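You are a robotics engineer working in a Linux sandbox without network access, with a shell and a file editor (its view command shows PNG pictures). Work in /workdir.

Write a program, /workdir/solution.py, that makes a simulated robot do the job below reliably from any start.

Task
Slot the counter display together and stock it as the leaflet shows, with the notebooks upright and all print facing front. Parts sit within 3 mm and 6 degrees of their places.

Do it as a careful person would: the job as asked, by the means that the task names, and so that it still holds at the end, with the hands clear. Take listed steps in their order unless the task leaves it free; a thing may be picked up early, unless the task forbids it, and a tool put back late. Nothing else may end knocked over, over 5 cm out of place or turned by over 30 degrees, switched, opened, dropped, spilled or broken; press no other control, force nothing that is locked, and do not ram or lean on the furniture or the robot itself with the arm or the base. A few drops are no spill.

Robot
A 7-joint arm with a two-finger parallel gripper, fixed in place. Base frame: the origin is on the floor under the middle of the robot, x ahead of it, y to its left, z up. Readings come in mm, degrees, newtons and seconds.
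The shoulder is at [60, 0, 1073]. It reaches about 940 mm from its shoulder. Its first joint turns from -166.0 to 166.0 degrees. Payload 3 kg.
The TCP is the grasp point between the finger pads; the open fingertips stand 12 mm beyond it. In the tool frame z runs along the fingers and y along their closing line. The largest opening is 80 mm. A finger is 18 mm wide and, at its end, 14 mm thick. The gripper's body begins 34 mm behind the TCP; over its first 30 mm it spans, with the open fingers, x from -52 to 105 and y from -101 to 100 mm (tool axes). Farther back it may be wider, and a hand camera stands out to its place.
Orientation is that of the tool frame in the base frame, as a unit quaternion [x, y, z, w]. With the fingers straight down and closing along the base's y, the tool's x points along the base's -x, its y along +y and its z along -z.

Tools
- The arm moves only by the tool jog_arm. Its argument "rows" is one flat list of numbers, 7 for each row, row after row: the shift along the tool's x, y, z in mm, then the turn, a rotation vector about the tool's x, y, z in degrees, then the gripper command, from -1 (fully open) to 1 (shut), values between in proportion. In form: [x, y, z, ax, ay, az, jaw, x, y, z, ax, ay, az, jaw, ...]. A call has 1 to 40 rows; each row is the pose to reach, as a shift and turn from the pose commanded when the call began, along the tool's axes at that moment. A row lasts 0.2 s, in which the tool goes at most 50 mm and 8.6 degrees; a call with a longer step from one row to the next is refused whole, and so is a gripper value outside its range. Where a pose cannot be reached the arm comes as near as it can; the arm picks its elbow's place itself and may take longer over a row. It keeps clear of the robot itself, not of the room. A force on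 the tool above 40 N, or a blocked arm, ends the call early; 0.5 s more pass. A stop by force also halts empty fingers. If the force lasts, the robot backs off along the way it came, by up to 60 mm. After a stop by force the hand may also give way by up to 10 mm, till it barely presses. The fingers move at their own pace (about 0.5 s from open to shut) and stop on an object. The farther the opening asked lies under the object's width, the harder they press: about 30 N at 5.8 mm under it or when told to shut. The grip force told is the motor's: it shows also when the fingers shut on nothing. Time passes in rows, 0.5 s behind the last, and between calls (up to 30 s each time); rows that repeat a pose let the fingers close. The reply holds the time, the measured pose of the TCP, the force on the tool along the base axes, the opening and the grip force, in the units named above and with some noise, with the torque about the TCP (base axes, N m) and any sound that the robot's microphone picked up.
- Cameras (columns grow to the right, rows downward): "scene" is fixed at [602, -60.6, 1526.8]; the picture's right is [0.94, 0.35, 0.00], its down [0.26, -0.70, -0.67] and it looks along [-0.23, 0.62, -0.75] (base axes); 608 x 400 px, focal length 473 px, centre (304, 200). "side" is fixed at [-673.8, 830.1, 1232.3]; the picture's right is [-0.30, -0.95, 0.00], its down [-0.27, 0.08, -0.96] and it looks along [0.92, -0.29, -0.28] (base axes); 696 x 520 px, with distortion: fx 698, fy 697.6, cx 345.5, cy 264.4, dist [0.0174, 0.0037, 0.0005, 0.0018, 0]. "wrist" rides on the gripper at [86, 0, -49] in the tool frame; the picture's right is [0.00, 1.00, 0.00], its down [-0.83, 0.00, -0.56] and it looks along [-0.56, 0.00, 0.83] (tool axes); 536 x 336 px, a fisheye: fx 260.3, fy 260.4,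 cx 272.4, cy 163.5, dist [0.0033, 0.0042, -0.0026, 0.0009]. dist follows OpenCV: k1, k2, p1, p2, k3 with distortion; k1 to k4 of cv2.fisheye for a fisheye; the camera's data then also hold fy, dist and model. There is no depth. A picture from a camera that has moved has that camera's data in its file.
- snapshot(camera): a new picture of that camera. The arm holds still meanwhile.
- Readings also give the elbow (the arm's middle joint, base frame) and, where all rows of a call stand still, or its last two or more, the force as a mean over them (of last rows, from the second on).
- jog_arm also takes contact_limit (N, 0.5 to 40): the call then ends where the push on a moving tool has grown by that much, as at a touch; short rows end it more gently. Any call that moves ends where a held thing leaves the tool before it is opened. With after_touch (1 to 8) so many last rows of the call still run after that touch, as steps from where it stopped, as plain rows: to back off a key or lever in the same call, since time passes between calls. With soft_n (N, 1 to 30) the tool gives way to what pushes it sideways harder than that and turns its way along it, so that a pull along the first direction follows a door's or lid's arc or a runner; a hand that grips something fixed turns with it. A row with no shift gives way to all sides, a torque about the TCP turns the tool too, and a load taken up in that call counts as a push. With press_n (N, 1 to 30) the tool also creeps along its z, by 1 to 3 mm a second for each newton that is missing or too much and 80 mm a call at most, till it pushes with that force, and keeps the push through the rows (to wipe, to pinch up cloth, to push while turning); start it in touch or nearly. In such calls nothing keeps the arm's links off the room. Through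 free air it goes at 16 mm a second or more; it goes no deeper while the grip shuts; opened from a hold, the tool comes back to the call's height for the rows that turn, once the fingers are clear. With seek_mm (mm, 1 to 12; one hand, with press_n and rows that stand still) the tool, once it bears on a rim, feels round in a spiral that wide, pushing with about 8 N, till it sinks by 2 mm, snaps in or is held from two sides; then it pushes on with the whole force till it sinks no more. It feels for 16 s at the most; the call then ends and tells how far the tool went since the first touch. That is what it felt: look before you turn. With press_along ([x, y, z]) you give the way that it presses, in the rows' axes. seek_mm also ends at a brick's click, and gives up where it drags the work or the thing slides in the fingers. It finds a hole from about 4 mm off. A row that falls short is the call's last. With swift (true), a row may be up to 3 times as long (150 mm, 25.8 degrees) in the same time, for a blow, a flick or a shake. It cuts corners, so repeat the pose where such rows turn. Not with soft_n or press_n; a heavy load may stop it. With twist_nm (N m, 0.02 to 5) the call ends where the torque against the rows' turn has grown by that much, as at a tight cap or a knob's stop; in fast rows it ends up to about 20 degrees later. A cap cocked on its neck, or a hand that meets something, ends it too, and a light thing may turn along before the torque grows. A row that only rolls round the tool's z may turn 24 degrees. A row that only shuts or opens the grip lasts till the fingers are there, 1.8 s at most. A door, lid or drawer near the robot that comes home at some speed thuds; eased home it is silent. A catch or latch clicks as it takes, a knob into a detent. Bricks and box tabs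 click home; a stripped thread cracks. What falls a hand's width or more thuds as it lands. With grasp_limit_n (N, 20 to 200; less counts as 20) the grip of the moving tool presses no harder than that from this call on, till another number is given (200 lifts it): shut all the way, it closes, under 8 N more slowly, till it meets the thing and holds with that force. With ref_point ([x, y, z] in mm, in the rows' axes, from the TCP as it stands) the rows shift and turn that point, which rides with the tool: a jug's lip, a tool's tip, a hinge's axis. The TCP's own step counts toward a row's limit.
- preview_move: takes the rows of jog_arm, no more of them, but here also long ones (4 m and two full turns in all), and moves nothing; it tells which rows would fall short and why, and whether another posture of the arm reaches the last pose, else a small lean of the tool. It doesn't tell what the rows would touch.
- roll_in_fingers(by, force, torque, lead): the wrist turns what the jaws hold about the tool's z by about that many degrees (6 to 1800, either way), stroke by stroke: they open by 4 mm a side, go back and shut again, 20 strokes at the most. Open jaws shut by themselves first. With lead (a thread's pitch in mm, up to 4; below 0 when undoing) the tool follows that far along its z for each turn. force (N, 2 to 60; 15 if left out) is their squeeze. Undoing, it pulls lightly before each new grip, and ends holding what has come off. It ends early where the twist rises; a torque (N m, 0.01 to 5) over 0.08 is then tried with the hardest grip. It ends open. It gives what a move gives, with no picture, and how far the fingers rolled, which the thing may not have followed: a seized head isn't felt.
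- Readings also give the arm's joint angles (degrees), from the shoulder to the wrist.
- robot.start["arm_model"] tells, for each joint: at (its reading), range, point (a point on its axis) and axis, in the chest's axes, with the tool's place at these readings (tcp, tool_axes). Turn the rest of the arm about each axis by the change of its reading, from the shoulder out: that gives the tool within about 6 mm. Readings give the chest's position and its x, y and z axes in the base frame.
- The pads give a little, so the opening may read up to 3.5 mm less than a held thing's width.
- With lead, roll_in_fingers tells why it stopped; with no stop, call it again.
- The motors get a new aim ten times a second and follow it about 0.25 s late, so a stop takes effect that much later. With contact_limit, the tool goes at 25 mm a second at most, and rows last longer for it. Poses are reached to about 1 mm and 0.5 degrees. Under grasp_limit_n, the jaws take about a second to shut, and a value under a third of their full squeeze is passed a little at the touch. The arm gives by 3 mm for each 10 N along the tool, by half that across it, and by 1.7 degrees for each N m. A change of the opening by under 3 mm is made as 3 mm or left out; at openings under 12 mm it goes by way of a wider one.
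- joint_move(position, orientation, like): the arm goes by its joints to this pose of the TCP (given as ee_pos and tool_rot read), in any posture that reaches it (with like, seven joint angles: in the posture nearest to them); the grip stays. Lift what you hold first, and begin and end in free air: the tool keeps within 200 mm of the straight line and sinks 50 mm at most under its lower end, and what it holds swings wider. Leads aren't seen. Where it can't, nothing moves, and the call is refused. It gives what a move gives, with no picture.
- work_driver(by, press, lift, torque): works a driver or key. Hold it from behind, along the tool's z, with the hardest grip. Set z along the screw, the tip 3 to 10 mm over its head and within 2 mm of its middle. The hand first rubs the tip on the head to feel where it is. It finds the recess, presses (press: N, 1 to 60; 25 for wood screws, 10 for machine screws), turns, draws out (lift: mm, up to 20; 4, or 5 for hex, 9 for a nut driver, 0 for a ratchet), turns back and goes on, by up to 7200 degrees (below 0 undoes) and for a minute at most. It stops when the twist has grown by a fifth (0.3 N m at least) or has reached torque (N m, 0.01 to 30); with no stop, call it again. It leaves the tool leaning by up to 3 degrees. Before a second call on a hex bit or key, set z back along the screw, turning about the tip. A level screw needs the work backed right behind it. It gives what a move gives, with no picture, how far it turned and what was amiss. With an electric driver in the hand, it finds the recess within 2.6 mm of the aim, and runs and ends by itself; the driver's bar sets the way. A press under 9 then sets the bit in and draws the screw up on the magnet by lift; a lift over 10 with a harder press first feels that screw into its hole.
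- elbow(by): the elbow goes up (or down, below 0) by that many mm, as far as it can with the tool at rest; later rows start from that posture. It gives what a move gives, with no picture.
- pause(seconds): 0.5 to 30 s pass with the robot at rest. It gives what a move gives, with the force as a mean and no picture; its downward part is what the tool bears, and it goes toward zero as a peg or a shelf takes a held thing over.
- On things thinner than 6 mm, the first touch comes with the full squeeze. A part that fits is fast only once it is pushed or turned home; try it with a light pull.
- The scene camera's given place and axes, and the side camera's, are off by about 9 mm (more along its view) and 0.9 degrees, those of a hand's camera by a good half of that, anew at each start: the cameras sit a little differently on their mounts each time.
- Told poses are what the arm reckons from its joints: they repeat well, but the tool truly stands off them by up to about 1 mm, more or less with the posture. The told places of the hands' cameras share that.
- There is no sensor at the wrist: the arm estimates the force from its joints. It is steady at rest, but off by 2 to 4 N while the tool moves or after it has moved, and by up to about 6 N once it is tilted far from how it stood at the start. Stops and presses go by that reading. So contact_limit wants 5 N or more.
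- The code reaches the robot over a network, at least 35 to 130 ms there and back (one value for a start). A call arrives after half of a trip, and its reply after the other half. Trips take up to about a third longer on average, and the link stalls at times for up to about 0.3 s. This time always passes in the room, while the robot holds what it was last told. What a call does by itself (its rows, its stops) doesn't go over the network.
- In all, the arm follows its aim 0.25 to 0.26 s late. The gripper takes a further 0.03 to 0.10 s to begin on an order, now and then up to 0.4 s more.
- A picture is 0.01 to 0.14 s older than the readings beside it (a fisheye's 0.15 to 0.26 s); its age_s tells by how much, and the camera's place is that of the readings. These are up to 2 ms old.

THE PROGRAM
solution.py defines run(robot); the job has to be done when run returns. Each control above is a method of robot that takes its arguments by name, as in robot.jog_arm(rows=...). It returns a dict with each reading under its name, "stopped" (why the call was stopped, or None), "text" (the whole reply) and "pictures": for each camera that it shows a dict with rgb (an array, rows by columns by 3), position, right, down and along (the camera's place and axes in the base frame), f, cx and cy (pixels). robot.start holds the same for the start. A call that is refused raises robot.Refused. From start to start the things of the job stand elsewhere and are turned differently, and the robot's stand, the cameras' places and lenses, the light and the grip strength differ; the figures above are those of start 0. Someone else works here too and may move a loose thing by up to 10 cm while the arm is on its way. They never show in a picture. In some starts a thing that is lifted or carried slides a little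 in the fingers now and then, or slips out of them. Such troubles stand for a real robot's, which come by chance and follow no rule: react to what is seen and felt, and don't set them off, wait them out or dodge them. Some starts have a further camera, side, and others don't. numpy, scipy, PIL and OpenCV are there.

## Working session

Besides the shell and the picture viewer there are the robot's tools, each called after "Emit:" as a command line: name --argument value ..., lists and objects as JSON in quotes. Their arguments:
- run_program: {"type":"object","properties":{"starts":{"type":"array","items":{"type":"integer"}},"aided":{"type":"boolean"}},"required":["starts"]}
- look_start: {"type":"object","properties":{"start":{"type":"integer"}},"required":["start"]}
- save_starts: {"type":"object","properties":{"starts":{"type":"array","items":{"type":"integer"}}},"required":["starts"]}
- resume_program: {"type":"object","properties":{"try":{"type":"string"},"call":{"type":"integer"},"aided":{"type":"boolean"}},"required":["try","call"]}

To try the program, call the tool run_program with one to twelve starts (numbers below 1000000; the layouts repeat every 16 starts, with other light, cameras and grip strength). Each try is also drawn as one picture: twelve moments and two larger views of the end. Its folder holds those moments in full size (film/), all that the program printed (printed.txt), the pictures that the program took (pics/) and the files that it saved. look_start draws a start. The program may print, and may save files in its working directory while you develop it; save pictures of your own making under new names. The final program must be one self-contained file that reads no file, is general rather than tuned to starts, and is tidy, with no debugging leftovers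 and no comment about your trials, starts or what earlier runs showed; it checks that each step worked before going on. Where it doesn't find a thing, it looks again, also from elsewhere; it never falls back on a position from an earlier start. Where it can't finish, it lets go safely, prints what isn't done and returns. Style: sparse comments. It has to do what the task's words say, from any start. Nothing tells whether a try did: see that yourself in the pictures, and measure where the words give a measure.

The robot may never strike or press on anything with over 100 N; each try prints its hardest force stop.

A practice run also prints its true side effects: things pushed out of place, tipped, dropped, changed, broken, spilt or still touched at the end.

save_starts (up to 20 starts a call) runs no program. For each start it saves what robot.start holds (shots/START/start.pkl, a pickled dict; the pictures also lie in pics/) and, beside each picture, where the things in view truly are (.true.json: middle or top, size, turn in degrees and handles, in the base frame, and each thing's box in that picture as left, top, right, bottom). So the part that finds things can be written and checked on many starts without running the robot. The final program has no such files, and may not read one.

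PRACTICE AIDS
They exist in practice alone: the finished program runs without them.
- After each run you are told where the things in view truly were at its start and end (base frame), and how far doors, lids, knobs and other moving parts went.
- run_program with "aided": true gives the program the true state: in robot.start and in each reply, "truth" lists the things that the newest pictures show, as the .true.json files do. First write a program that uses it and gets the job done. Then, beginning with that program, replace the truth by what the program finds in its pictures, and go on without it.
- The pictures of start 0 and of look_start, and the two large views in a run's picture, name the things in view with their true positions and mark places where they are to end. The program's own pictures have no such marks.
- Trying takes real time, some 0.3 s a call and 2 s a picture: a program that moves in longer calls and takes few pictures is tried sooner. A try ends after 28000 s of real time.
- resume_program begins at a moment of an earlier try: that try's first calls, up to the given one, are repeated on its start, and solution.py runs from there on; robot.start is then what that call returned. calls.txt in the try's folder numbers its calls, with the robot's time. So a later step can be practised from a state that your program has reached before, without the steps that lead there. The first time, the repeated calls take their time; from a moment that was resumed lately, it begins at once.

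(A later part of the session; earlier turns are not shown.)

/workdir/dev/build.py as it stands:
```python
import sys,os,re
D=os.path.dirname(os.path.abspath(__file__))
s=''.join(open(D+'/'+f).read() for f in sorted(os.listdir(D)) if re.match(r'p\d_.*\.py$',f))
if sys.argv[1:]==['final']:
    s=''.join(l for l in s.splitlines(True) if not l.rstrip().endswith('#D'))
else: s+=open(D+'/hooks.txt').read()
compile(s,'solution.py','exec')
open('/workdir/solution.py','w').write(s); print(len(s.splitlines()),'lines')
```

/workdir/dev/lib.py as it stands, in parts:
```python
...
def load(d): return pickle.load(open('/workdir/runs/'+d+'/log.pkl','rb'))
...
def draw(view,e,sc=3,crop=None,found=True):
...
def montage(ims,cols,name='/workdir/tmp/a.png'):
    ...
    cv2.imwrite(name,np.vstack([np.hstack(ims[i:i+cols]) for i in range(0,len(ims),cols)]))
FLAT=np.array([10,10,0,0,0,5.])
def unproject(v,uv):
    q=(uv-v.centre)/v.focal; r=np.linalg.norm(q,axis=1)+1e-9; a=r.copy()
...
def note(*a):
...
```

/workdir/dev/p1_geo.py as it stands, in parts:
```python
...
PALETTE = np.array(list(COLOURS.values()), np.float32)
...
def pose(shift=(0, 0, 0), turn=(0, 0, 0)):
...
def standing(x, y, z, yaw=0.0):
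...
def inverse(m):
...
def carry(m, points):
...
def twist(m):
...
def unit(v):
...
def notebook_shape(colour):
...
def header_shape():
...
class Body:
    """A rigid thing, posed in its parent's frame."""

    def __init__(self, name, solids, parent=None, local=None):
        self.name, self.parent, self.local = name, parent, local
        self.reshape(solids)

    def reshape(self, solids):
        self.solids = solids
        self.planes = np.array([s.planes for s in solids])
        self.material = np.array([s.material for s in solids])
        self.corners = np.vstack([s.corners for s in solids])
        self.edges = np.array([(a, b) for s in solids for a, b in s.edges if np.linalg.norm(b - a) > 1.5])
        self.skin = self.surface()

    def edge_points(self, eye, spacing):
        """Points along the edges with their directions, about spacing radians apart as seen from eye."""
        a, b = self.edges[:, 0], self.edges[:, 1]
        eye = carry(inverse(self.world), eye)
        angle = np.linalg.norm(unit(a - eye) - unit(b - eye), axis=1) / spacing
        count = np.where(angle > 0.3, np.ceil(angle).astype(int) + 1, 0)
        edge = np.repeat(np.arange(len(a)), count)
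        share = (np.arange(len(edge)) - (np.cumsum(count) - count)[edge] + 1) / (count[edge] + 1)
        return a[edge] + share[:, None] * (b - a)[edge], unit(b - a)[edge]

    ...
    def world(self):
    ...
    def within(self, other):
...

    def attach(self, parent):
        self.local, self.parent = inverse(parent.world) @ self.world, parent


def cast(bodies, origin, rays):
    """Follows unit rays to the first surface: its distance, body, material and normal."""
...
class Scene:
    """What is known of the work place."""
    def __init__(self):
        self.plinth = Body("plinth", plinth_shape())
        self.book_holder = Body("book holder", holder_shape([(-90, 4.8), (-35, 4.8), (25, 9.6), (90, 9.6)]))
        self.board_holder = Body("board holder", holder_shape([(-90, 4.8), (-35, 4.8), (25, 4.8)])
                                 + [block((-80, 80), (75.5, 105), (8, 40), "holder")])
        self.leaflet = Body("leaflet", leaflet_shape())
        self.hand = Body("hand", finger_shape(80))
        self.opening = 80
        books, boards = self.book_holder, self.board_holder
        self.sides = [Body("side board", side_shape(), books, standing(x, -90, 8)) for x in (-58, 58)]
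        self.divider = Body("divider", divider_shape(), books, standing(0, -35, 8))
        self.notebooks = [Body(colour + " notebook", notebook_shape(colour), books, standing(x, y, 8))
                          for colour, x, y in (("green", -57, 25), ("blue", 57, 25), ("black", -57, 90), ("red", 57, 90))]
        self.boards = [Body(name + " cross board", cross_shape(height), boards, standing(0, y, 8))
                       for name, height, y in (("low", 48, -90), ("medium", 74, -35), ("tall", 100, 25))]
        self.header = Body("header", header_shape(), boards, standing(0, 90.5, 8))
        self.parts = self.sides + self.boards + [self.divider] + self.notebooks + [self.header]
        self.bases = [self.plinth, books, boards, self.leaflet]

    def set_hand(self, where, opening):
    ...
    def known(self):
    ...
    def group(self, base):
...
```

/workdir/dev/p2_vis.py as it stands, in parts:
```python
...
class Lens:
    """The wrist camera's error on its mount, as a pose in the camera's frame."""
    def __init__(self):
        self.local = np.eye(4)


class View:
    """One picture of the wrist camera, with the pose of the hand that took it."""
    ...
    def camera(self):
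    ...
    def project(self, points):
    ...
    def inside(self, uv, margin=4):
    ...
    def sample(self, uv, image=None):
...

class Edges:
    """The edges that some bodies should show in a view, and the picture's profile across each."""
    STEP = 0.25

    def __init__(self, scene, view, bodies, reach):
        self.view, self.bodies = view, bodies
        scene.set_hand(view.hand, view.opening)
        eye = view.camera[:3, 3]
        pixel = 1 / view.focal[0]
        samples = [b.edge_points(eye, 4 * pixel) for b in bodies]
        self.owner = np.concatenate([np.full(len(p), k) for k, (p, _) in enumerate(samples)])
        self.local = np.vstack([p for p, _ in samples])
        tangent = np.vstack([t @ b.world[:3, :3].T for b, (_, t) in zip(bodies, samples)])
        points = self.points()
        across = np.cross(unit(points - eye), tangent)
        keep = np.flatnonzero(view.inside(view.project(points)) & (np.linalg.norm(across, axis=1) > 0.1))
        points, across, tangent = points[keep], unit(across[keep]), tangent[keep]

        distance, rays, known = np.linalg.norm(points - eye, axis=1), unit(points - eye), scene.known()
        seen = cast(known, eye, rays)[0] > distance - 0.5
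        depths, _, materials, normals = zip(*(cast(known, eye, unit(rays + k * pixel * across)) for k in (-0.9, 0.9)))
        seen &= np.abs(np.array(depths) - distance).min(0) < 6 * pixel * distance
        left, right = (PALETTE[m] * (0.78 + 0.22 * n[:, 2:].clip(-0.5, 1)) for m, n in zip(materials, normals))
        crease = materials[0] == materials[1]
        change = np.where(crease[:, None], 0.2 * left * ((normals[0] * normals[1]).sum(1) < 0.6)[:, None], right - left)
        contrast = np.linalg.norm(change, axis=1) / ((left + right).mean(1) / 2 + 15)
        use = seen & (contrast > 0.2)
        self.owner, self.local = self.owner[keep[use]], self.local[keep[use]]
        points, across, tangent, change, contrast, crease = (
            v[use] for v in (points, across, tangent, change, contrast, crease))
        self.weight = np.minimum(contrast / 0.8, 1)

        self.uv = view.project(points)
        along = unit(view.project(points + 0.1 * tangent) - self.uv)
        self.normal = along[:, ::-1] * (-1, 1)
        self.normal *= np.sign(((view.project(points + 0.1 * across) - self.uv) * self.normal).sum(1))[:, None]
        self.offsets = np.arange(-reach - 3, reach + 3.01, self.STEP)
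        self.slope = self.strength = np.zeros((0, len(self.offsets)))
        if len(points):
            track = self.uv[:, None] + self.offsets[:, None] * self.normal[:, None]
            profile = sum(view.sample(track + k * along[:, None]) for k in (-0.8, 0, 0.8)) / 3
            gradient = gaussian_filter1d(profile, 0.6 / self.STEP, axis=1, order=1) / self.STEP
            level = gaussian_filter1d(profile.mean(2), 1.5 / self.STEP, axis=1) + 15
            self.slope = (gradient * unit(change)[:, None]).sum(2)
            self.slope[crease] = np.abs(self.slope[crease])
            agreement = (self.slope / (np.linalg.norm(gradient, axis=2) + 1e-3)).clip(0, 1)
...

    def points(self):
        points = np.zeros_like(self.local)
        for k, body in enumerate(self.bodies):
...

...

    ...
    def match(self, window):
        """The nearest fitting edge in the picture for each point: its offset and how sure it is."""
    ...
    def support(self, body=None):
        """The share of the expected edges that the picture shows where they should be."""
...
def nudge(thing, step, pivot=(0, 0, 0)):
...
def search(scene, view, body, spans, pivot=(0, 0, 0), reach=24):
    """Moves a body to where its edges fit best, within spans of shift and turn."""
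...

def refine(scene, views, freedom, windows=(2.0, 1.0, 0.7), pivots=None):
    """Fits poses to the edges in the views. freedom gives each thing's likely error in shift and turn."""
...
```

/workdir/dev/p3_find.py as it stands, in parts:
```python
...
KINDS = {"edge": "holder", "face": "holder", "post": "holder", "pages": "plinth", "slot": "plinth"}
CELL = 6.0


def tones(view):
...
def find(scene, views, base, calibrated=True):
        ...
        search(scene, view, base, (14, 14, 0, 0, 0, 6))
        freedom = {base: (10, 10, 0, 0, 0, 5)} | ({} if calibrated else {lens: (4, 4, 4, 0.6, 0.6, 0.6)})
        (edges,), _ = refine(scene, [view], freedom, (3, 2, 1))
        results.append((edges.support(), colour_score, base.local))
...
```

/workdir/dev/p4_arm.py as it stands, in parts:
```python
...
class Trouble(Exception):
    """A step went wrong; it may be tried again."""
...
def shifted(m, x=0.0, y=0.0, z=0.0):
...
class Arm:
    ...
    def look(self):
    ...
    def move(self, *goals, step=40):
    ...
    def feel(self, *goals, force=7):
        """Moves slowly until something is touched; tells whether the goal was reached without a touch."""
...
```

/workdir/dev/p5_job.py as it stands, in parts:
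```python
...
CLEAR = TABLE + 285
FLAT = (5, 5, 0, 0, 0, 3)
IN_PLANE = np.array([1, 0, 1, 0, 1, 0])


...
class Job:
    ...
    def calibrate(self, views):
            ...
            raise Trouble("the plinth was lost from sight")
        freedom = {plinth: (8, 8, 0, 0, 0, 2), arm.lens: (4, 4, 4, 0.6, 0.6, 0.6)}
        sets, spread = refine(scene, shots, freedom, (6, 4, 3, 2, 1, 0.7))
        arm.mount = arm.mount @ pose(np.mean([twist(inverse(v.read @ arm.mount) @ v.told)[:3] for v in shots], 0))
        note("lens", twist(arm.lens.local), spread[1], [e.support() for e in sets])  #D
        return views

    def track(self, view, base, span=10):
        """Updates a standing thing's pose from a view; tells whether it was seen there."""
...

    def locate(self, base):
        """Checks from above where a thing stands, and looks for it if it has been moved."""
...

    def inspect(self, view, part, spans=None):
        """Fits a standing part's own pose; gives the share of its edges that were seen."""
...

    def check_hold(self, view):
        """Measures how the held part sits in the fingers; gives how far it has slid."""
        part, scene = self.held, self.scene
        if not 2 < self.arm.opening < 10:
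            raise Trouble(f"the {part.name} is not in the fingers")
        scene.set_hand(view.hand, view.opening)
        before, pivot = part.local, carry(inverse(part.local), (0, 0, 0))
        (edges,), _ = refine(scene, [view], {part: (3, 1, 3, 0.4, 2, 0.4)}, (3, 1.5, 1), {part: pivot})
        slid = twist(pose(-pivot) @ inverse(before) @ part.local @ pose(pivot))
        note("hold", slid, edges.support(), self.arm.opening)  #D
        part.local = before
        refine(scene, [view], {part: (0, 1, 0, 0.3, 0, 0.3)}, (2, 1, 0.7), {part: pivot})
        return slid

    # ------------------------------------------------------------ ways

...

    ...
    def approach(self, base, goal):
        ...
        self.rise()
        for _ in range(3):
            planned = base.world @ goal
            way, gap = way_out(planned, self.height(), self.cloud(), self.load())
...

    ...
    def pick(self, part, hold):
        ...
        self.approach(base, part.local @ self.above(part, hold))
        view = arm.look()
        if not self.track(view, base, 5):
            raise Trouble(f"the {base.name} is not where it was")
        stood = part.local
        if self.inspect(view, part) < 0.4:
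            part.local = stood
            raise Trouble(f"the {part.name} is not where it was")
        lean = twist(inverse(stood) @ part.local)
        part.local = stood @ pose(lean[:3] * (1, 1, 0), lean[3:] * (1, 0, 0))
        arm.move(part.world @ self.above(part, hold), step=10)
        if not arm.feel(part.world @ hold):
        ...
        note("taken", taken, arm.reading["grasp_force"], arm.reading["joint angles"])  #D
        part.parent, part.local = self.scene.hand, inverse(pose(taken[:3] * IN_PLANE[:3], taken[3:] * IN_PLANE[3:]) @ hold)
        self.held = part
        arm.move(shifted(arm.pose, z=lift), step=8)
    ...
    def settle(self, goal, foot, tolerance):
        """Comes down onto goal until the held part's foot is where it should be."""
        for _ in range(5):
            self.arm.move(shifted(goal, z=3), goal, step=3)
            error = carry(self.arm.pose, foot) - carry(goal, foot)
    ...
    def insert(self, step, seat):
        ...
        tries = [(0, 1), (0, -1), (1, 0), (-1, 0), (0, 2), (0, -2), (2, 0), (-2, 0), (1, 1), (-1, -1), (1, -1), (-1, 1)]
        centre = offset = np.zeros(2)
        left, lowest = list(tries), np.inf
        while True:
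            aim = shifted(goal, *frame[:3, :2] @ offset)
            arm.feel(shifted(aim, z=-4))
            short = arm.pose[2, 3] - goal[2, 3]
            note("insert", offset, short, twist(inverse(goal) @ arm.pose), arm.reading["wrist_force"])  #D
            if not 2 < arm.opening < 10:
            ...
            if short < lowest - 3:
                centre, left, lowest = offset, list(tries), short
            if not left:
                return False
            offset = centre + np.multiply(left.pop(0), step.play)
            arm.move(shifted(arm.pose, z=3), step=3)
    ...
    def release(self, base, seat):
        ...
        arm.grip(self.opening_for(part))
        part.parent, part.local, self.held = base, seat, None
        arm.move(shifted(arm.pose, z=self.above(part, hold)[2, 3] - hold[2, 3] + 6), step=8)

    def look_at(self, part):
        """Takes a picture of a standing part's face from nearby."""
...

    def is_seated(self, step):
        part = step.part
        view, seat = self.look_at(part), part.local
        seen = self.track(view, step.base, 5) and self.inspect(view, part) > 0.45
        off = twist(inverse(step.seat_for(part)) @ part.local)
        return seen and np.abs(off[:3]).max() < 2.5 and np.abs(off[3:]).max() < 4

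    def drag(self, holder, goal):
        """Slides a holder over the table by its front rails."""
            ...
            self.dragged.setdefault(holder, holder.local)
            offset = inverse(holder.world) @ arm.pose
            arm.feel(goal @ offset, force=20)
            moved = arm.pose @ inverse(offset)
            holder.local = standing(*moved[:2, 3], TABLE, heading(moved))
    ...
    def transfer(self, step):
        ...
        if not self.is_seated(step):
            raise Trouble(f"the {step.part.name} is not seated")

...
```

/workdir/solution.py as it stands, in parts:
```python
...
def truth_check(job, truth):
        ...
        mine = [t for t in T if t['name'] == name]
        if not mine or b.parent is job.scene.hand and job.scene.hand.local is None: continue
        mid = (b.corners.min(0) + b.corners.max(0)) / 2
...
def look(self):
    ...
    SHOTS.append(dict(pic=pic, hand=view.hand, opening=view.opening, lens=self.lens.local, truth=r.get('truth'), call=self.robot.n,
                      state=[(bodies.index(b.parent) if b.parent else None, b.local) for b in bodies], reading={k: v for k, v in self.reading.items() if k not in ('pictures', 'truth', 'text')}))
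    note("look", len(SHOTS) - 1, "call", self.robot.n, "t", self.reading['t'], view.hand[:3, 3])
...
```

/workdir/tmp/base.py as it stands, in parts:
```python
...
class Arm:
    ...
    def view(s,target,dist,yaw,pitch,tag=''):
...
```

```bash
cd /workdir/runs/008_start1; cat notes.txt
```

```text
look 0 call 4 t 6.50 [60.32 520.79 1130.57]
look 1 call 6 t 9.30 [319.70 448.82 1130.49]
look 2 call 8 t 12.10 [510.19 261.15 1130.25]
find plinth [[0.90 0.79] [0.44 0.79] [0.40 0.69] [0.31 0.69] [0.17 0.66] [0.19 0.66]]
look 3 call 10 t 16.00 [422.39 406.87 1049.11]
look 4 call 12 t 19.60 [452.69 380.47 1140.66]
look 5 call 14 t 23.20 [478.05 350.02 1049.69]
look 6 call 16 t 26.90 [436.51 369.01 1050.62]
find plinth [[0.93 0.77] [0.43 0.76] [0.23 0.67] [0.20 0.65] [0.20 0.64] [0.21 0.64]]
lens [1.43 1.36 -11.92 -0.22 0.19 -0.08] [0.76 0.54 0.20 0.08 0.12 0.10] [0.92 0.99 0.93 0.98]
found plinth [445.21 381.55 32.00]
find book holder [[0.89 0.62] [0.21 0.48] [0.16 0.47] [0.18 0.46] [0.22 0.46] [0.16 0.43]]
found book holder [601.83 188.89 -54.63]
find board holder [[0.70 0.73] [0.14 0.65] [0.16 0.65] [0.35 0.64] [0.13 0.64] [0.16 0.64]]
found board holder [194.36 630.85 -56.39]
find leaflet [[0.93 0.80] [0.41 0.79] [0.50 0.75] [0.45 0.74] [0.24 0.73] [0.55 0.71]]
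found leaflet [559.77 608.57 -45.99]
===== side board 26.90
choose side board [[12.17 8.00] [12.17 8.00]]
look 7 call 20 t 41.40 [507.65 167.67 1074.83]
TRUTH 7 header off [-1.00 -2.90 0.00] tilt 1
track book holder [-0.14 -0.35 0.05] 0.90 1035
way 2 45.11
look 8 call 22 t 44.80 [505.58 167.30 885.40]
track book holder [0.49 0.33 0.03] 0.85 1205
inspect side board [-0.16 0.02 -0.24 -0.02 -0.04 0.00] 0.88 49
taken [0.65 -0.54 -0.01 -0.02 -0.00 0.03] 24.90 [32.10 12.40 -10.90 142.00 5.20 26.00 -108.90]
look 9 call 27 t 52.50 [506.59 166.94 873.25]
hold [0.94 0.14 0.20 -0.19 -0.16 -0.28] 0.87 4.10
look 10 call 31 t 62.60 [364.45 341.66 1125.18]
track plinth [0.12 -0.82 0.02] 0.94 371
way 2 8.00
look 11 call 33 t 66.50 [366.43 338.48 873.91]
TRUTH 11 leaflet off [-1.70 14.80 1.70] tilt 0
track plinth [-0.09 0.20 -0.01] 0.95 533
hold [0.47 0.00 -0.01 0.02 -0.06 -0.16] 0.89 4.10
hover [-1.80 0.01 -8.92]
settle [0.07 -0.11 -0.45] [0.02 -0.11 0.09]
look 12 call 35 t 68.80 [365.34 339.77 865.33]
track plinth [0.12 -0.25 -0.06] 0.94 555
hold [0.47 0.01 0.01 -0.04 0.01 -0.08] 0.89 4.10
hover [-0.00 -0.28 -0.35]
settle [0.08 -0.23 -0.05] [0.04 -0.02 0.07]
settle [0.08 -0.23 -0.05] [0.04 -0.02 0.07]
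settle [-0.07 0.39 -0.15] [0.04 -0.02 0.07]
settle [-0.45 -0.32 0.45] [0.04 -0.02 0.07]
settle [0.32 0.41 -0.50] [-0.42 -0.16 0.07]
stop stopped in row 3: the force on the tool changed by as much as was asked; the commanded pose now lies on the row's line, as far along as the tool got [365.10 340.10 861.50] [0.60 1.80 1.00]
insert [0.00 0.00] 13.64 [0.55 0.09 -13.64 -0.42 -0.16 0.07] [0.60 1.80 1.00]
settle [-0.11 -0.51 -0.19] [0.46 0.01 -0.34]
settle [0.11 0.06 -0.59] [-0.06 0.03 0.23]
stop stopped in row 3: the force on the tool changed by as much as was asked; the commanded pose now lies on the row's line, as far along as the tool got [365.00 339.70 861.40] [1.10 0.00 2.40]
insert [0.00 0.45] 13.54 [0.27 -0.20 -13.54 -0.06 0.03 0.23] [1.10 0.00 2.40]
settle [-0.07 0.43 0.11] [-0.06 0.03 -0.34]
settle [-0.16 0.17 0.01] [-0.06 0.03 0.23]
stop stopped in row 7: the force on the tool changed by as much as was asked; the commanded pose now lies on the row's line, as far along as the tool got [365.70 339.50 847.40] [0.10 1.00 1.70]
insert [0.00 -0.45] -0.46 [-0.28 0.33 0.46 -0.06 0.03 0.23] [0.10 1.00 1.70]
look 13 call 53 t 93.10 [412.20 369.19 915.52]
track plinth [0.21 0.41 0.08] 0.91 730
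inspect side board [-0.27 0.00 -0.73 -0.11 0.09 -0.20] 0.98 207
===== side board 93.10
choose side board [[12.17 8.00] [12.17 8.00]]
look 14 call 58 t 104.30 [574.80 73.77 1075.72]
track book holder [-0.32 0.68 0.02] 0.90 1305
way 2 45.11
look 15 call 60 t 107.80 [574.51 72.69 884.77]
track book holder [0.44 -0.00 -0.06] 0.84 1592
inspect side board [-0.07 -0.16 0.12 -0.90 0.01 0.03] 0.48 70
taken [-0.85 -0.00 0.30 0.05 0.32 -0.17] 25.40 [11.30 17.60 -3.00 132.70 1.40 30.70 -118.10]
look 16 call 65 t 115.60 [575.46 74.19 872.75]
hold [-0.15 0.16 -0.24 -0.10 -0.06 -0.23] 0.84 4.10
look 17 call 69 t 125.70 [518.38 435.81 1125.65]
track plinth [0.46 0.42 0.10] 0.88 512
way 2 8.00
look 18 call 71 t 129.60 [519.68 436.32 874.73]
track plinth [-0.42 0.34 -0.15] 0.86 754
hold [0.27 -0.02 -0.07 -0.11 0.09 -0.06] 0.83 4.10
hover [-0.24 1.80 -9.59]
settle [-0.15 0.09 0.42] [-0.09 -0.10 -0.01]
look 19 call 73 t 132.00 [518.10 435.71 864.86]
track plinth [-0.08 0.13 0.04] 0.84 729
hold [0.55 0.01 0.09 -0.02 0.28 -0.09] 0.79 4.10
hover [-0.09 0.23 0.28]
settle [-0.06 0.37 -0.12] [-0.09 -0.12 0.05]
settle [0.76 0.04 0.56] [-0.17 0.45 0.05]
settle [-0.21 -0.58 0.13] [0.37 0.02 0.05]
settle [-0.38 -0.07 -0.61] [-0.09 -0.12 0.05]
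stop stopped in row 7: the force on the tool changed by as much as was asked; the commanded pose now lies on the row's line, as far along as the tool got [518.50 434.90 848.10] [1.50 0.30 1.90]
insert [0.00 0.00] 0.28 [-0.18 0.37 -0.28 -0.09 -0.12 0.05] [1.50 0.30 1.90]
look 20 call 82 t 145.90 [564.79 464.31 915.95]
track plinth [0.31 0.09 -0.05] 0.81 875
inspect side board [-0.44 0.07 -0.38 -0.13 0.04 -0.11] 0.88 242
===== low cross board 145.90
choose low cross board [[2.50 11.41] [2.50 11.41] [-99 11.41] [-99 11.41]]
look 21 call 87 t 157.40 [136.68 557.45 1076.03]
track board holder [-0.50 0.19 0.10] 0.75 1216
way 2 12.06
look 22 call 89 t 161.40 [135.41 556.21 814.71]
track board holder [0.67 0.25 0.11] 0.64 948
inspect low cross board [-0.88 -0.74 -0.54 -1.22 0.56 0.07] 0.85 190
taken [0.24 -0.26 0.34 0.03 0.05 0.17] 25.00 [53.20 34.10 27.00 121.90 -27.90 30.90 -23.30]
look 23 call 94 t 168.70 [136.39 556.75 815.99]
hold [0.73 0.16 0.22 0.04 -0.97 -0.27] 0.69 3.40
look 24 call 97 t 175.80 [486.78 372.12 1073.42]
track plinth [-0.24 -0.45 0.05] 0.85 533
way 2 11.41
look 25 call 99 t 179.10 [487.67 372.75 885.08]
track plinth [0.46 -0.18 -0.01] 0.79 682
hold [1.26 -0.02 -0.15 -0.19 0.23 -0.03] 0.86 3.40
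hover [0.30 -0.27 -9.21]
settle [0.44 0.43 0.31] [0.14 0.16 -0.08]
settle [-0.67 -0.05 0.05] [-0.13 -0.16 -0.08]
settle [0.42 0.29 -0.05] [-0.13 -0.16 -0.08]
settle [-0.18 0.12 -0.19] [0.31 -0.03 -0.08]
stop stopped in row 20: the force on the tool changed by as much as was asked; the commanded pose now lies on the row's line, as far along as the tool got [487.40 371.40 804.80] [0.70 -0.90 0.10]
insert [0.00 0.00] 0.18 [-0.24 0.25 -0.18 -0.24 0.65 -0.08] [0.70 -0.90 0.10]
look 26 call 108 t 195.80 [516.76 325.78 860.93]
track plinth [0.75 -0.09 -0.08] 0.43 1008
track plinth [2.19 -0.20 -0.08] 0.41 1014
end 109 calls 27 pictures 199.30 s; real 246.28 cpu 16.17
```

View /workdir/runs/008_start1/film.png

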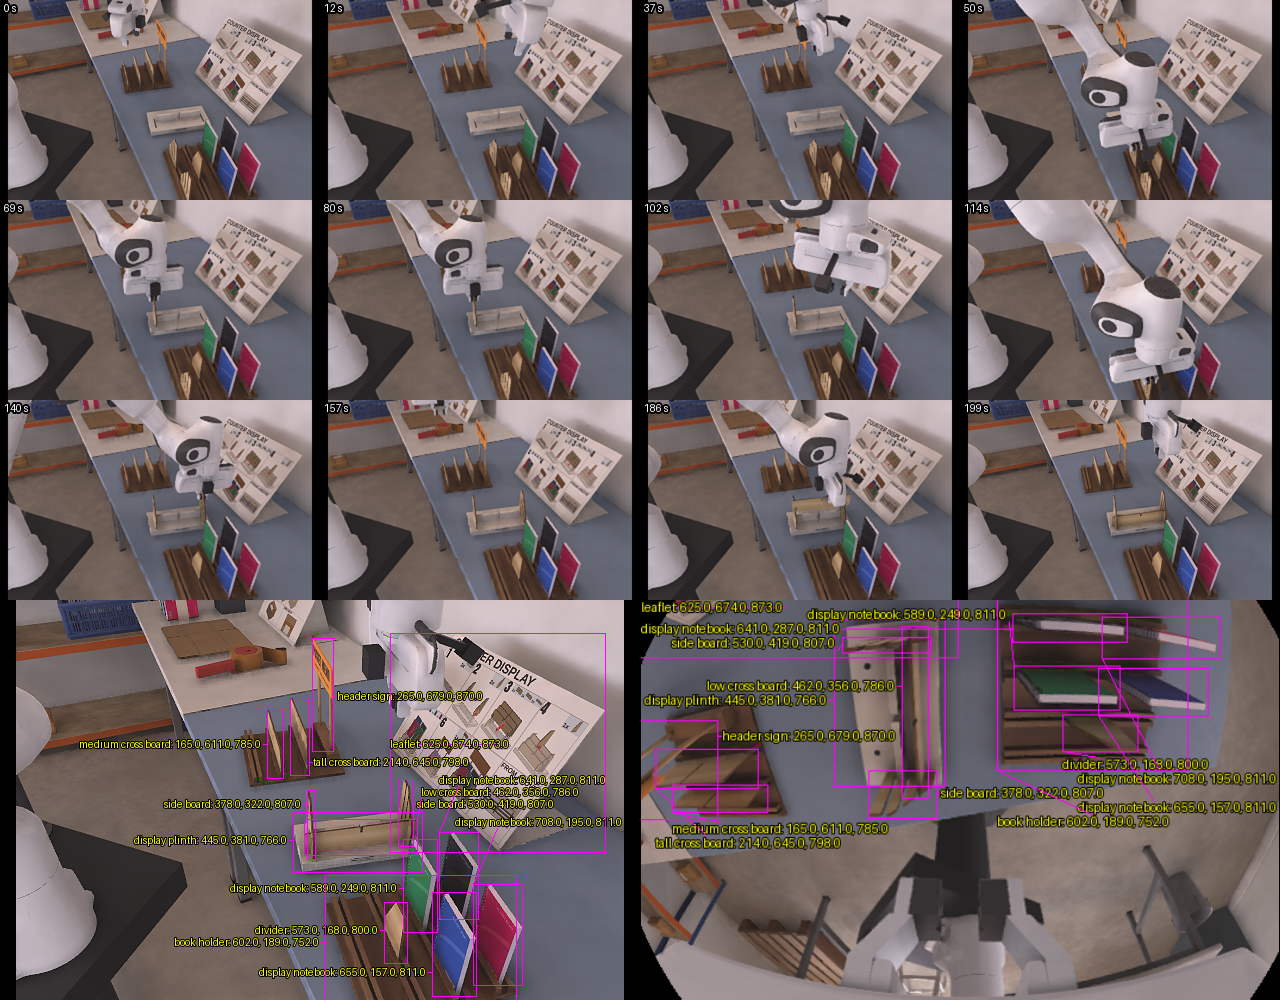

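```bash
cd /workdir/dev; cat >> lib.py <<'E'
_S={}
def shots(run):
    import glob
    if run not in _S: _S[run]=pickle.load(open(glob.glob('/workdir/runs/'+run+'*/shots.pkl')[0] if '_' not in run else '/workdir/runs/'+run+'/shots.pkl','rb'))
    return _S[run]
def replay(run,i,sc=None,lens=None):
    s=shots(run)[i]; sc=sc or Scene(); L=lens or Lens(); L.local=s['lens'].copy()
    pic=dict(s['pic']); pic['rgb']=cv2.imdecode(pic['rgb'],1)
    B=sc.bases+sc.parts+[sc.hand]
    for b,(p,l) in zip(B,s['state']): b.parent=None if p is None else B[p]; b.local=l
    v=View(pic,L,s['hand'],s['opening']); v.truth=s['truth']; sc.set_hand(v.hand,v.opening)
    return sc,v
E
cat > show.py <<'E'
# show.py RUN i[,i..] [raw] : pictures with the model's edges
from lib import *
import lib; lib.DEBUG=False
run=sys.argv[1]; ims=[]; ii=[int(i) for i in sys.argv[2].split(',')]; k=3 if len(ii)==1 else 2 if len(ii)<5 else 1
for i in ii:
    sc,v=replay(run,i)
    if 'fit' in sys.argv:
        b=min([b for b in sc.bases[:3] if b.local is not None],key=lambda b:np.linalg.norm(b.world[:2,3]-v.hand[:2,3])); refine(sc,[v],{b:FLAT})
    e=None if 'raw' in sys.argv else Edges(sc,v,[b for b in sc.known() if b is not sc.hand],3)
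    im=draw(v,e,k); cv2.putText(im,str(i),(5,20),0,.7,(0,255,255),2); ims.append(im)
montage(ims,1 if len(ii)==1 else 2 if len(ii)<5 else 3)
E
python show.py 008_start1 26 fit
```

```text
(no output)
```

View /workdir/tmp/a.png

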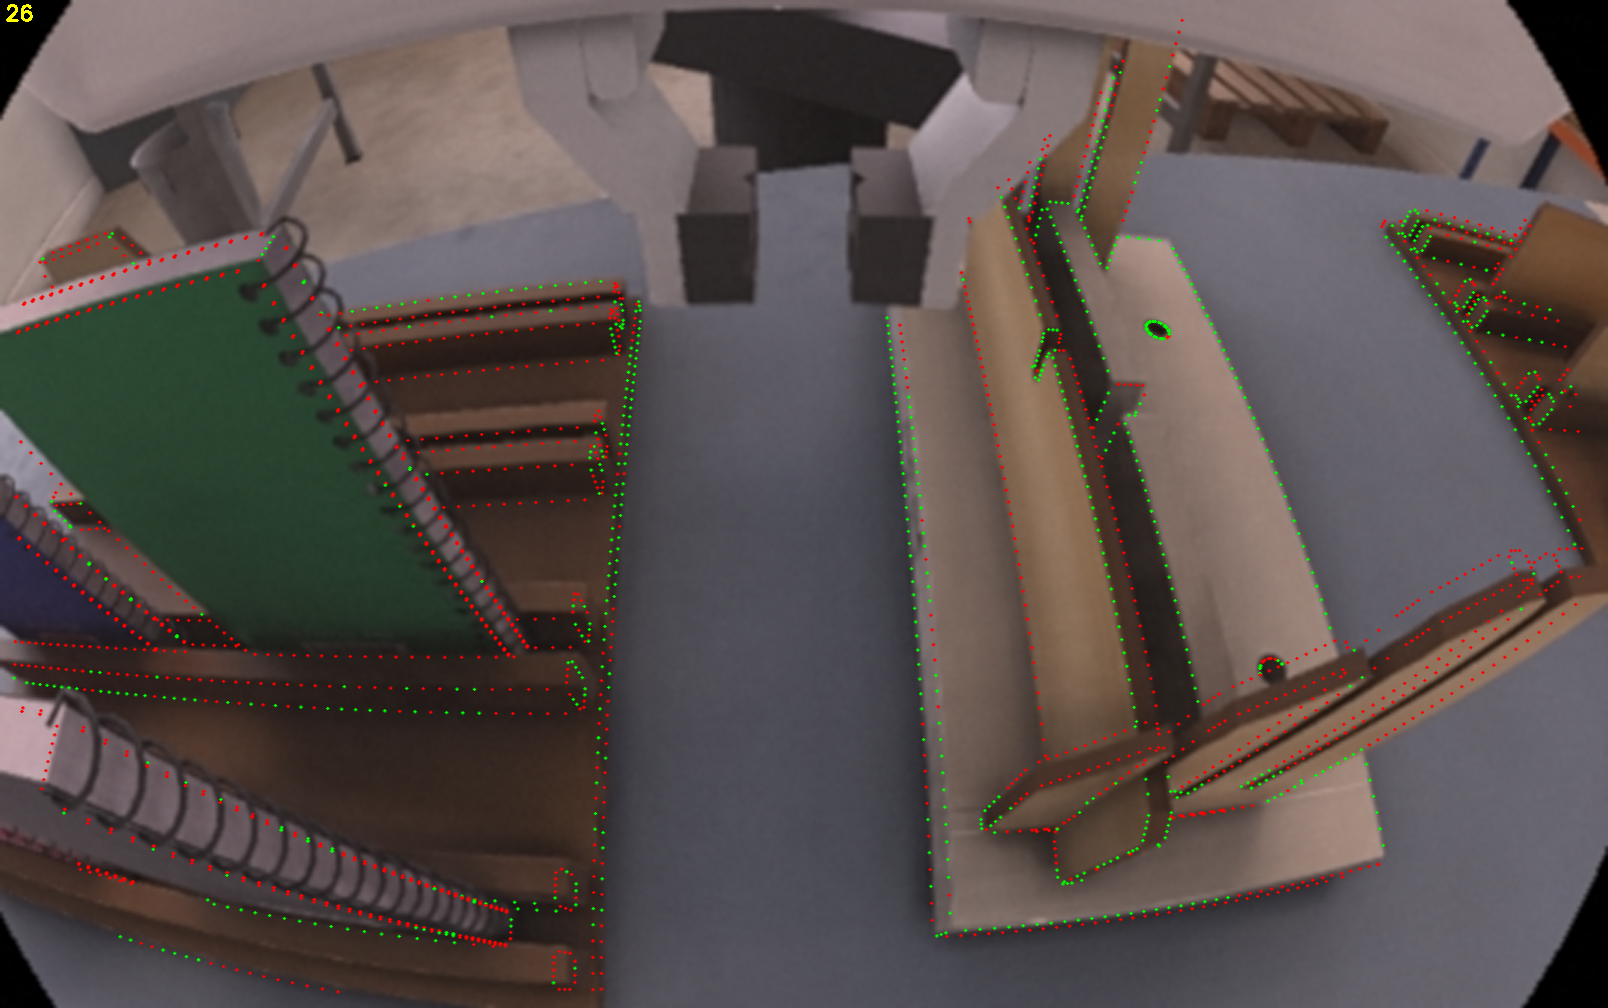

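```bash
cd /workdir/dev; python - <<'E'
s=open('p1_geo.py').read()
s=s.replace('''    """A rigid thing, posed in its parent's frame."""

    def __init__(self, name, solids, parent=None, local=None):
        self.name, self.parent, self.local = name, parent, local
        self.reshape(solids)
''','''    """A rigid thing, posed in its parent's frame. It may stand off its rest pose by about play."""

    def __init__(self, name, solids, parent=None, rest=None, play=(1, 0.4, 0.2, 1.5, 0.2, 0.3)):
        self.name, self.play = name, play
        self.put(parent, rest)
        self.reshape(solids)

    def put(self, parent, rest):
        self.parent, self.rest, self.local = parent, rest, rest
''')
s=s.replace('''
    def attach(self, parent):
        self.local, self.parent = inverse(parent.world) @ self.world, parent
''','')
s=s.replace('''        angle = np.linalg.norm(unit(a - eye) - unit(b - eye), axis=1) / spacing
''','''        angle = np.minimum(np.linalg.norm(unit(a - eye) - unit(b - eye), axis=1), np.linalg.norm(a - b, axis=1) / near) / spacing
''')
s=s.replace('''    def edge_points(self, eye, spacing):
        """Points along the edges with their directions, about spacing radians apart as seen from eye."""''','''    def edge_points(self, eye, spacing, near):
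        """Points along the edges with their directions, about spacing radians apart as seen from eye or from near."""''')
s=s.replace('''        self.notebooks = [Body(colour + " notebook", notebook_shape(colour), books, standing(x, y, 8))''','''        self.notebooks = [Body(colour + " notebook", notebook_shape(colour), books, standing(x, y, 8), (1.5, 1, 0.2, 1.5, 0.2, 1))''')
s=s.replace('''Body("header", header_shape(), boards, standing(0, 90.5, 8))''','''Body("header", header_shape(), boards, standing(0, 90, 8), (1, 1, 1, 1.5, 0.3, 0.5))''')
open('p1_geo.py','w').write(s)

s=open('p2_vis.py').read()
a=s.index('class Edges:'); b=s.index('    def points(self):')
s=s[:a]+'''class Edges:
    """The edges that some bodies should show in a view, and the picture's profile across each.

    Offsets are in pixels, which are widened for what is closer than NEAR unless the hand holds it.
    """
    STEP, NEAR = 0.25, 140.0

    def __init__(self, scene, view, bodies, reach):
        self.view, self.bodies = view, bodies
        scene.set_hand(view.hand, view.opening)
        eye, pixel = view.camera[:3, 3], 1 / view.focal[0]
        near = np.array([1 if b.within(scene.hand) else self.NEAR for b in bodies])
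        samples = [b.edge_points(eye, 4 * pixel, n) for b, n in zip(bodies, near)]
        self.owner = np.concatenate([np.full(len(p), k) for k, (p, _) in enumerate(samples)])
        self.local = np.vstack([p for p, _ in samples])
        tangent = np.vstack([t @ b.world[:3, :3].T for b, (_, t) in zip(bodies, samples)])
        points = self.points()
        across = np.cross(unit(points - eye), tangent)
        keep = np.flatnonzero(view.inside(view.project(points)) & (np.linalg.norm(across, axis=1) > 0.1))
        points, across, tangent = points[keep], unit(across[keep]), tangent[keep]

        distance, rays, known = np.linalg.norm(points - eye, axis=1), unit(points - eye), scene.known()
        scale = np.maximum(near[self.owner[keep]] / distance, 1)[:, None]
        seen = cast(known, eye, rays)[0] > distance - 0.5
        sides = (cast(known, eye, unit(rays + k * pixel * scale * across)) for k in (-0.9, 0.9))
        depths, _, materials, normals = zip(*sides)
        seen &= np.abs(np.array(depths) - distance).min(0) < 6 * pixel * scale[:, 0] * distance
        left, right = (PALETTE[m] * (0.78 + 0.22 * n[:, 2:].clip(-0.5, 1)) for m, n in zip(materials, normals))
        crease = materials[0] == materials[1]
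        change = np.where(crease[:, None], 0.2 * left * ((normals[0] * normals[1]).sum(1) < 0.6)[:, None], right - left)
        contrast = np.linalg.norm(change, axis=1) / ((left + right).mean(1) / 2 + 15)
        use = seen & (contrast > 0.2)
        self.owner, self.local = self.owner[keep[use]], self.local[keep[use]]
        points, across, tangent, change, contrast, crease, scale = (
            v[use] for v in (points, across, tangent, change, contrast, crease, scale))
        self.weight = np.minimum(contrast / 0.8, 1)

        self.uv = view.project(points)
        along = unit(view.project(points + 0.1 * tangent) - self.uv)
        normal = along[:, ::-1] * (-1, 1)
        normal *= np.sign(((view.project(points + 0.1 * across) - self.uv) * normal).sum(1))[:, None]
        self.normal, self.offsets = normal / scale, np.arange(-reach - 3, reach + 3.01, self.STEP)
        self.slope = self.strength = np.zeros((0, len(self.offsets)))
        if len(points):
            track = self.uv[:, None] + self.offsets[:, None] * (normal * scale)[:, None]
            profile = sum(view.sample(track + k * along[:, None]) for k in (-0.8, 0, 0.8)) / 3
            gradient = gaussian_filter1d(profile, 0.6 / self.STEP, axis=1, order=1) / self.STEP
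            level = gaussian_filter1d(profile.mean(2), 1.5 / self.STEP, axis=1) + 15
            self.slope = (gradient * unit(change)[:, None]).sum(2)
            self.slope[crease] = np.abs(self.slope[crease])
            agreement = (self.slope / (np.linalg.norm(gradient, axis=2) + 1e-3)).clip(0, 1)
            self.strength = (self.slope * agreement / level / contrast[:, None] / 0.2).clip(0, 1) * view.inside(track, 1)

'''+s[b:]
a=s.index('def refine(')
s=s[:a]+'''def offset(thing, pivot=(0, 0, 0)):
    """How far a part is shifted at pivot, and turned, from its rest pose."""
    return twist(pose(-np.asarray(pivot)) @ inverse(thing.rest) @ thing.local @ pose(pivot))


def refine(scene, views, freedom, windows=(2.0, 1.0, 0.7), pivot=(0, 0, 0)):
    """Fits poses to the edges in the views. freedom gives each thing's likely error in shift and turn."""
    things = list(freedom)
    bodies = [b for b in scene.known() if any(b.within(t) for t in things)]
    sigma = np.maximum(np.concatenate([freedom[t] for t in things]), 1e-3)
    total = np.concatenate([np.zeros(6) if t.rest is None else offset(t, pivot) for t in things])
    for window in windows:
        sets = [Edges(scene, view, bodies, 2 * window + 1) for view in views]
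        jacobian = np.vstack([np.hstack([e.jacobian(t, pivot) for t in things]) for e in sets])
        matches = [e.match(window) for e in sets]
        gap = np.concatenate([found for found, _ in matches])
        weight = np.concatenate([sure * e.weight for (_, sure), e in zip(matches, sets)])
        step = np.zeros(len(sigma))
        for _ in range(6):
            w = weight / (1 + ((gap - jacobian @ step) / (0.5 * window)) ** 2) / 0.6 ** 2
            normal = jacobian.T @ (jacobian * w[:, None]) + np.diag(sigma ** -2)
            step = np.linalg.solve(normal, jacobian.T @ (w * gap) - total / sigma ** 2)
        total += step
        for thing, part in zip(things, step.reshape(-1, 6)):
            nudge(thing, part, pivot)
    return sets
'''
s=s.replace("        self.local = np.eye(4)\n","        self.local, self.rest = np.eye(4), None\n")
open('p2_vis.py','w').write(s)
s=open('p3_find.py').read()
s=s.replace("(edges,), _ = refine(","edges, = refine(").replace("(4, 4, 4, 0.6, 0.6, 0.6)","MOUNT")
s=s.replace("CELL = 6.0\n","CELL = 6.0\nMOUNT = (4, 4, 7, 0.6, 0.6, 0.6)\n")
open('p3_find.py','w').write(s)
E
cat > t9.py <<'E'
from lib import *
import lib
run=sys.argv[1]
for i in map(int,sys.argv[2].split(',')):
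    sc,v=replay(run,i)
    for p in sc.parts: p.rest=p.local
    base=min([b for b in sc.bases[:3] if b.local is not None],key=lambda b:np.linalg.norm(b.world[:2,3]-v.hand[:2,3]))
    b0=base.local; t=time.time()
    e,=refine(sc,[v],{b:FLAT if b is base else b.play for b in sc.group(base)},(3,2,1,.7))
    print(i,base.name,twist(inverse(b0)@base.local)[[0,1,5]],'%.2f'%e.support(),'%.2fs'%(time.time()-t))
    for b in e.bodies: print('     ',b.name,'%.2f'%e.support(b),(e.owner==e.bodies.index(b)).sum(),offset(b) if b.rest is not None else '')
E
python t9.py 008_start1 7,8,15,21,22,25,26
```

```text
7 book holder [-0.59 -0.56  0.11] 0.90 0.24s
      book holder 0.74 341 
      side board 0.72 44 [ 0.34  0.02 -0.01 -0.31  0.03  0.  ]
      side board 0.46 30 [ 0.16  0.04  0.   -0.34  0.01 -0.02]
      divider 0.90 70 [ 0.29 -0.5  -0.02 -0.62  0.03 -0.04]
      green notebook 0.95 185 [ 0.75  0.08  0.   -0.16 -0.03  0.06]
      blue notebook 0.98 81 [ 0.29  0.14  0.01 -0.12  0.    0.01]
      black notebook 0.97 187 [ 0.4  -0.31  0.   -0.11  0.02 -0.11]
      red notebook 0.98 96 [ 0.81 -0.05 -0.    0.05  0.05 -0.1 ]
8 book holder [-0.41  0.1  -0.06] 0.90 0.34s
      book holder 0.74 412 
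      side board 0.88 45 [ 0.77  0.02 -0.05 -0.1   0.07  0.02]
      side board 0.71 57 [ 0.53 -0.08 -0.   -0.25  0.01  0.04]
      divider 0.95 121 [ 0.96 -0.71  0.06 -0.54 -0.02  0.01]
      green notebook 0.95 308 [ 1.34 -0.47  0.04 -0.28 -0.03 -0.25]
      blue notebook 0.84 61 [ 0.89 -0.21 -0.02 -0.1   0.09  0.07]
      black notebook 0.98 197 [ 0.9  -0.35 -0.18  0.01  0.08 -0.72]
      red notebook 0.00 0 [0. 0. 0. 0. 0. 0.]
15 book holder [-0.03 -0.09  0.01] 0.84 0.37s
      book holder 0.66 600 
      side board 0.42 71 [ 0.14 -0.1  -0.   -0.87  0.02  0.03]
      divider 0.90 73 [ 1.19 -0.59 -0.07 -0.37 -0.01  0.09]
      green notebook 0.91 195 [ 0.81 -0.18 -0.04 -0.08  0.06  0.19]
      blue notebook 0.99 356 [ 0.83 -0.42  0.05 -0.12  0.03 -0.34]
      black notebook 0.57 103 [ 1.15 -0.19 -0.06  0.13  0.08 -0.23]
      red notebook 0.97 226 [ 0.76 -0.49 -0.17  0.18  0.09 -0.99]
21 board holder [-0.48 -0.16  0.  ] 0.86 0.27s
      board holder 0.86 467 
      low cross board 0.91 162 [ 0.    0.17  0.01 -0.72  0.02 -0.01]
      medium cross board 0.88 192 [ 0.08 -0.95 -0.04 -1.16  0.05  0.16]
      tall cross board 0.89 153 [-0.1   0.13 -0.01 -0.21  0.07  0.08]
      header 0.78 261 [-0.34  0.54 -0.92  0.8   0.1   0.07]
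22 board holder [-0.26  0.17  0.1 ] 0.72 0.41s
      board holder 0.61 475 
      low cross board 0.76 157 [ 0.57 -0.23  0.   -0.42  0.06 -0.02]
      medium cross board 0.87 187 [ 0.84  0.04 -0.1  -0.11  0.15  0.  ]
      tall cross board 0.75 116 [ 0.71  0.13  0.01 -0.29 -0.01  0.03]
      header 0.00 0 [0. 0. 0. 0. 0. 0.]
25 plinth [ 0.37 -0.22 -0.02] 0.80 0.15s
      plinth 0.85 366 
      side board 0.32 16 [ 0.35 -0.01  0.    0.1   0.01 -0.  ]
      side board 0.75 286 [ 0.07  0.2   0.01  0.13  0.08 -0.03]
26 plinth [-0.27 -0.08 -0.02] 0.79 0.21s
      plinth 0.85 399 
      side board 0.65 93 [0.41 0.02 0.01 1.15 0.06 0.05]
      side board 0.93 275 [0.34 0.17 0.04 1.92 0.11 0.15]
      low cross board 0.52 211 [ 0.66 -0.12 -0.06  0.04  0.02  0.02]
```

```bash
cd /workdir/dev; python - <<'E'
s=open('p5_job.py').read()
a=s.index('    def track(self'); b=s.index('    def locate(')
s=s[:a]+'''    def track(self, view, base, span=10, loose=None):
        """Updates the poses of a standing thing and its parts from a view; gives the edges if it was seen there."""
        group = self.scene.group(base)
        before = [body.local for body in group]
        freedom = {body: FLAT if body is base else UNSURE if body is loose else body.play for body in group}
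        for reach in (0, span):
            if reach:
                search(self.scene, view, base, (reach, reach, 0, 0, 0, reach / 2))
            edges, = refine(self.scene, [view], freedom, (3, 2, 1, 0.7))
            note("track", base.name, twist(inverse(before[0]) @ base.local)[[0, 1, 5]], edges.support(), len(edges.uv), [edges.support(b) for b in edges.bodies])  #D
            if edges.support() > 0.58:
                return edges
            for body, local in zip(group, before):
                body.local = local

'''+s[b:]
a=s.index('    def inspect(self'); b=s.index('    # ------------------------------------------------------------ ways')
s=s[:a]+'''    def check_hold(self, view):
        """Measures how the held part sits in the fingers; gives how far it has slid."""
        part, scene = self.held, self.scene
        if not 2 < self.arm.opening < 10:
            raise Trouble(f"the {part.name} is not in the fingers")
        scene.set_hand(view.hand, view.opening)
        pivot = carry(inverse(part.rest), (0, 0, 0))
        edges, = refine(scene, [view], {part: (3, 1, 3, 0.4, 2, 0.4)}, (3, 1.5, 1), pivot)
        slid = offset(part, pivot)
        note("hold", slid, edges.support(), self.arm.opening)  #D
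        refine(scene, [view], {part: (0, 1, 0, 0.3, 0, 0.3)}, (2, 1, 0.7), pivot)
        return slid

'''+s[b:]
s=s.replace("FLAT = (5, 5, 0, 0, 0, 3)\n","FLAT = (5, 5, 0, 0, 0, 3)\nUNSURE = (2, 1.5, 3, 2, 1.5, 1)\n")
s=s.replace('''        freedom = {plinth: (8, 8, 0, 0, 0, 2), arm.lens: (4, 4, 4, 0.6, 0.6, 0.6)}
        sets, spread = refine(scene, shots, freedom, (6, 4, 3, 2, 1, 0.7))''','''        sets = refine(scene, shots, {plinth: FLAT, arm.lens: MOUNT}, (8, 6, 4, 3, 2, 1, 0.7))''').replace("twist(arm.lens.local), spread[1], ","twist(arm.lens.local), ")
s=s.replace('''        view = arm.look()
        if not self.track(view, base, 5):
            raise Trouble(f"the {base.name} is not where it was")
        stood = part.local
        if self.inspect(view, part) < 0.4:
            part.local = stood
            raise Trouble(f"the {part.name} is not where it was")
        lean = twist(inverse(stood) @ part.local)
        part.local = stood @ pose(lean[:3] * (1, 1, 0), lean[3:] * (1, 0, 0))
''','''        edges = self.track(arm.look(), base, 5)
        if not edges or edges.support(part) < 0.25:
            raise Trouble(f"the {part.name} is not where it was")
        note("part", offset(part))  #D
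''')
s=s.replace('''        part.parent, part.local = self.scene.hand, inverse(pose(taken[:3] * IN_PLANE[:3], taken[3:] * IN_PLANE[3:]) @ hold)
''','''        taken = twist(inverse(hold) @ inverse(part.world) @ arm.pose) * IN_PLANE
        part.put(self.scene.hand, inverse(hold @ pose(taken[:3], taken[3:])))
''')
s=s.replace("        for _ in range(5):\n            self.arm.move(shifted(goal, z=3), goal, step=3)","        for _ in range(3):\n            self.arm.move(shifted(goal, z=3), goal, step=3)")
s=s.replace('''        part.parent, part.local, self.held = base, seat, None
''','''        part.put(base, seat)
        self.held = None
''')
a=s.index('    def is_seated('); b=s.index('    def drag(')
s=s[:a]+'''    def is_seated(self, step):
        part = step.part
        edges = self.track(self.look_at(part), step.base, 5, loose=part)
        off = offset(part, (part.corners.min(0) + part.corners.max(0)) / 2)
        note("seated", off, edges and edges.support(part))  #D
        return edges and edges.support(part) > 0.4 and np.linalg.norm(off[:3]) < 3 and np.linalg.norm(off[3:]) < 5

'''+s[b:]
s=s.replace('''            raise Trouble(f"the {step.part.name} is not seated")''','''            note("trouble", "not seated")  #D''')
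s=s.replace("centre = offset = np.zeros(2)","centre = aside = np.zeros(2)").replace("frame[:3, :2] @ offset","frame[:3, :2] @ aside").replace('note("insert", offset','note("insert", aside').replace("centre, left, lowest = offset,","centre, left, lowest = aside,").replace("offset = centre + np","aside = centre + np")
s=s.replace('''            offset = inverse(holder.world) @ arm.pose
            arm.feel(goal @ offset, force=20)
            moved = arm.pose @ inverse(offset)''','''            hold = inverse(holder.world) @ arm.pose
            arm.feel(goal @ hold, force=20)
            moved = arm.pose @ inverse(hold)''')
open('p5_job.py','w').write(s)
s=open('hooks.txt').read()
s=s.replace("if b.parent else None, b.local)","if b.parent else None, b.local, b.rest)")
s=s.replace('''        if not mine or b.parent''','''        if not mine or b.name == "leaflet" or b.parent''')
open('hooks.txt','w').write(s)
s=open('lib.py').read()
s=s.replace("for b,(p,l) in zip(B,s['state']): b.parent=None if p is None else B[p]; b.local=l","for b,(p,l,*r) in zip(B,s['state']): b.parent=None if p is None else B[p]; b.local=l; b.rest=r[0] if r else b.rest")
s=s.replace("FLAT=np.array([10,10,0,0,0,5.])\n","")
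open('lib.py','w').write(s)
E
grep -n "offset" p5_job.py; python build.py
```

```text
131:        slid = offset(part, pivot)
225:        note("part", offset(part))  #D
321:        off = offset(part, (part.corners.min(0) + part.corners.max(0)) / 2)
1299 lines
```

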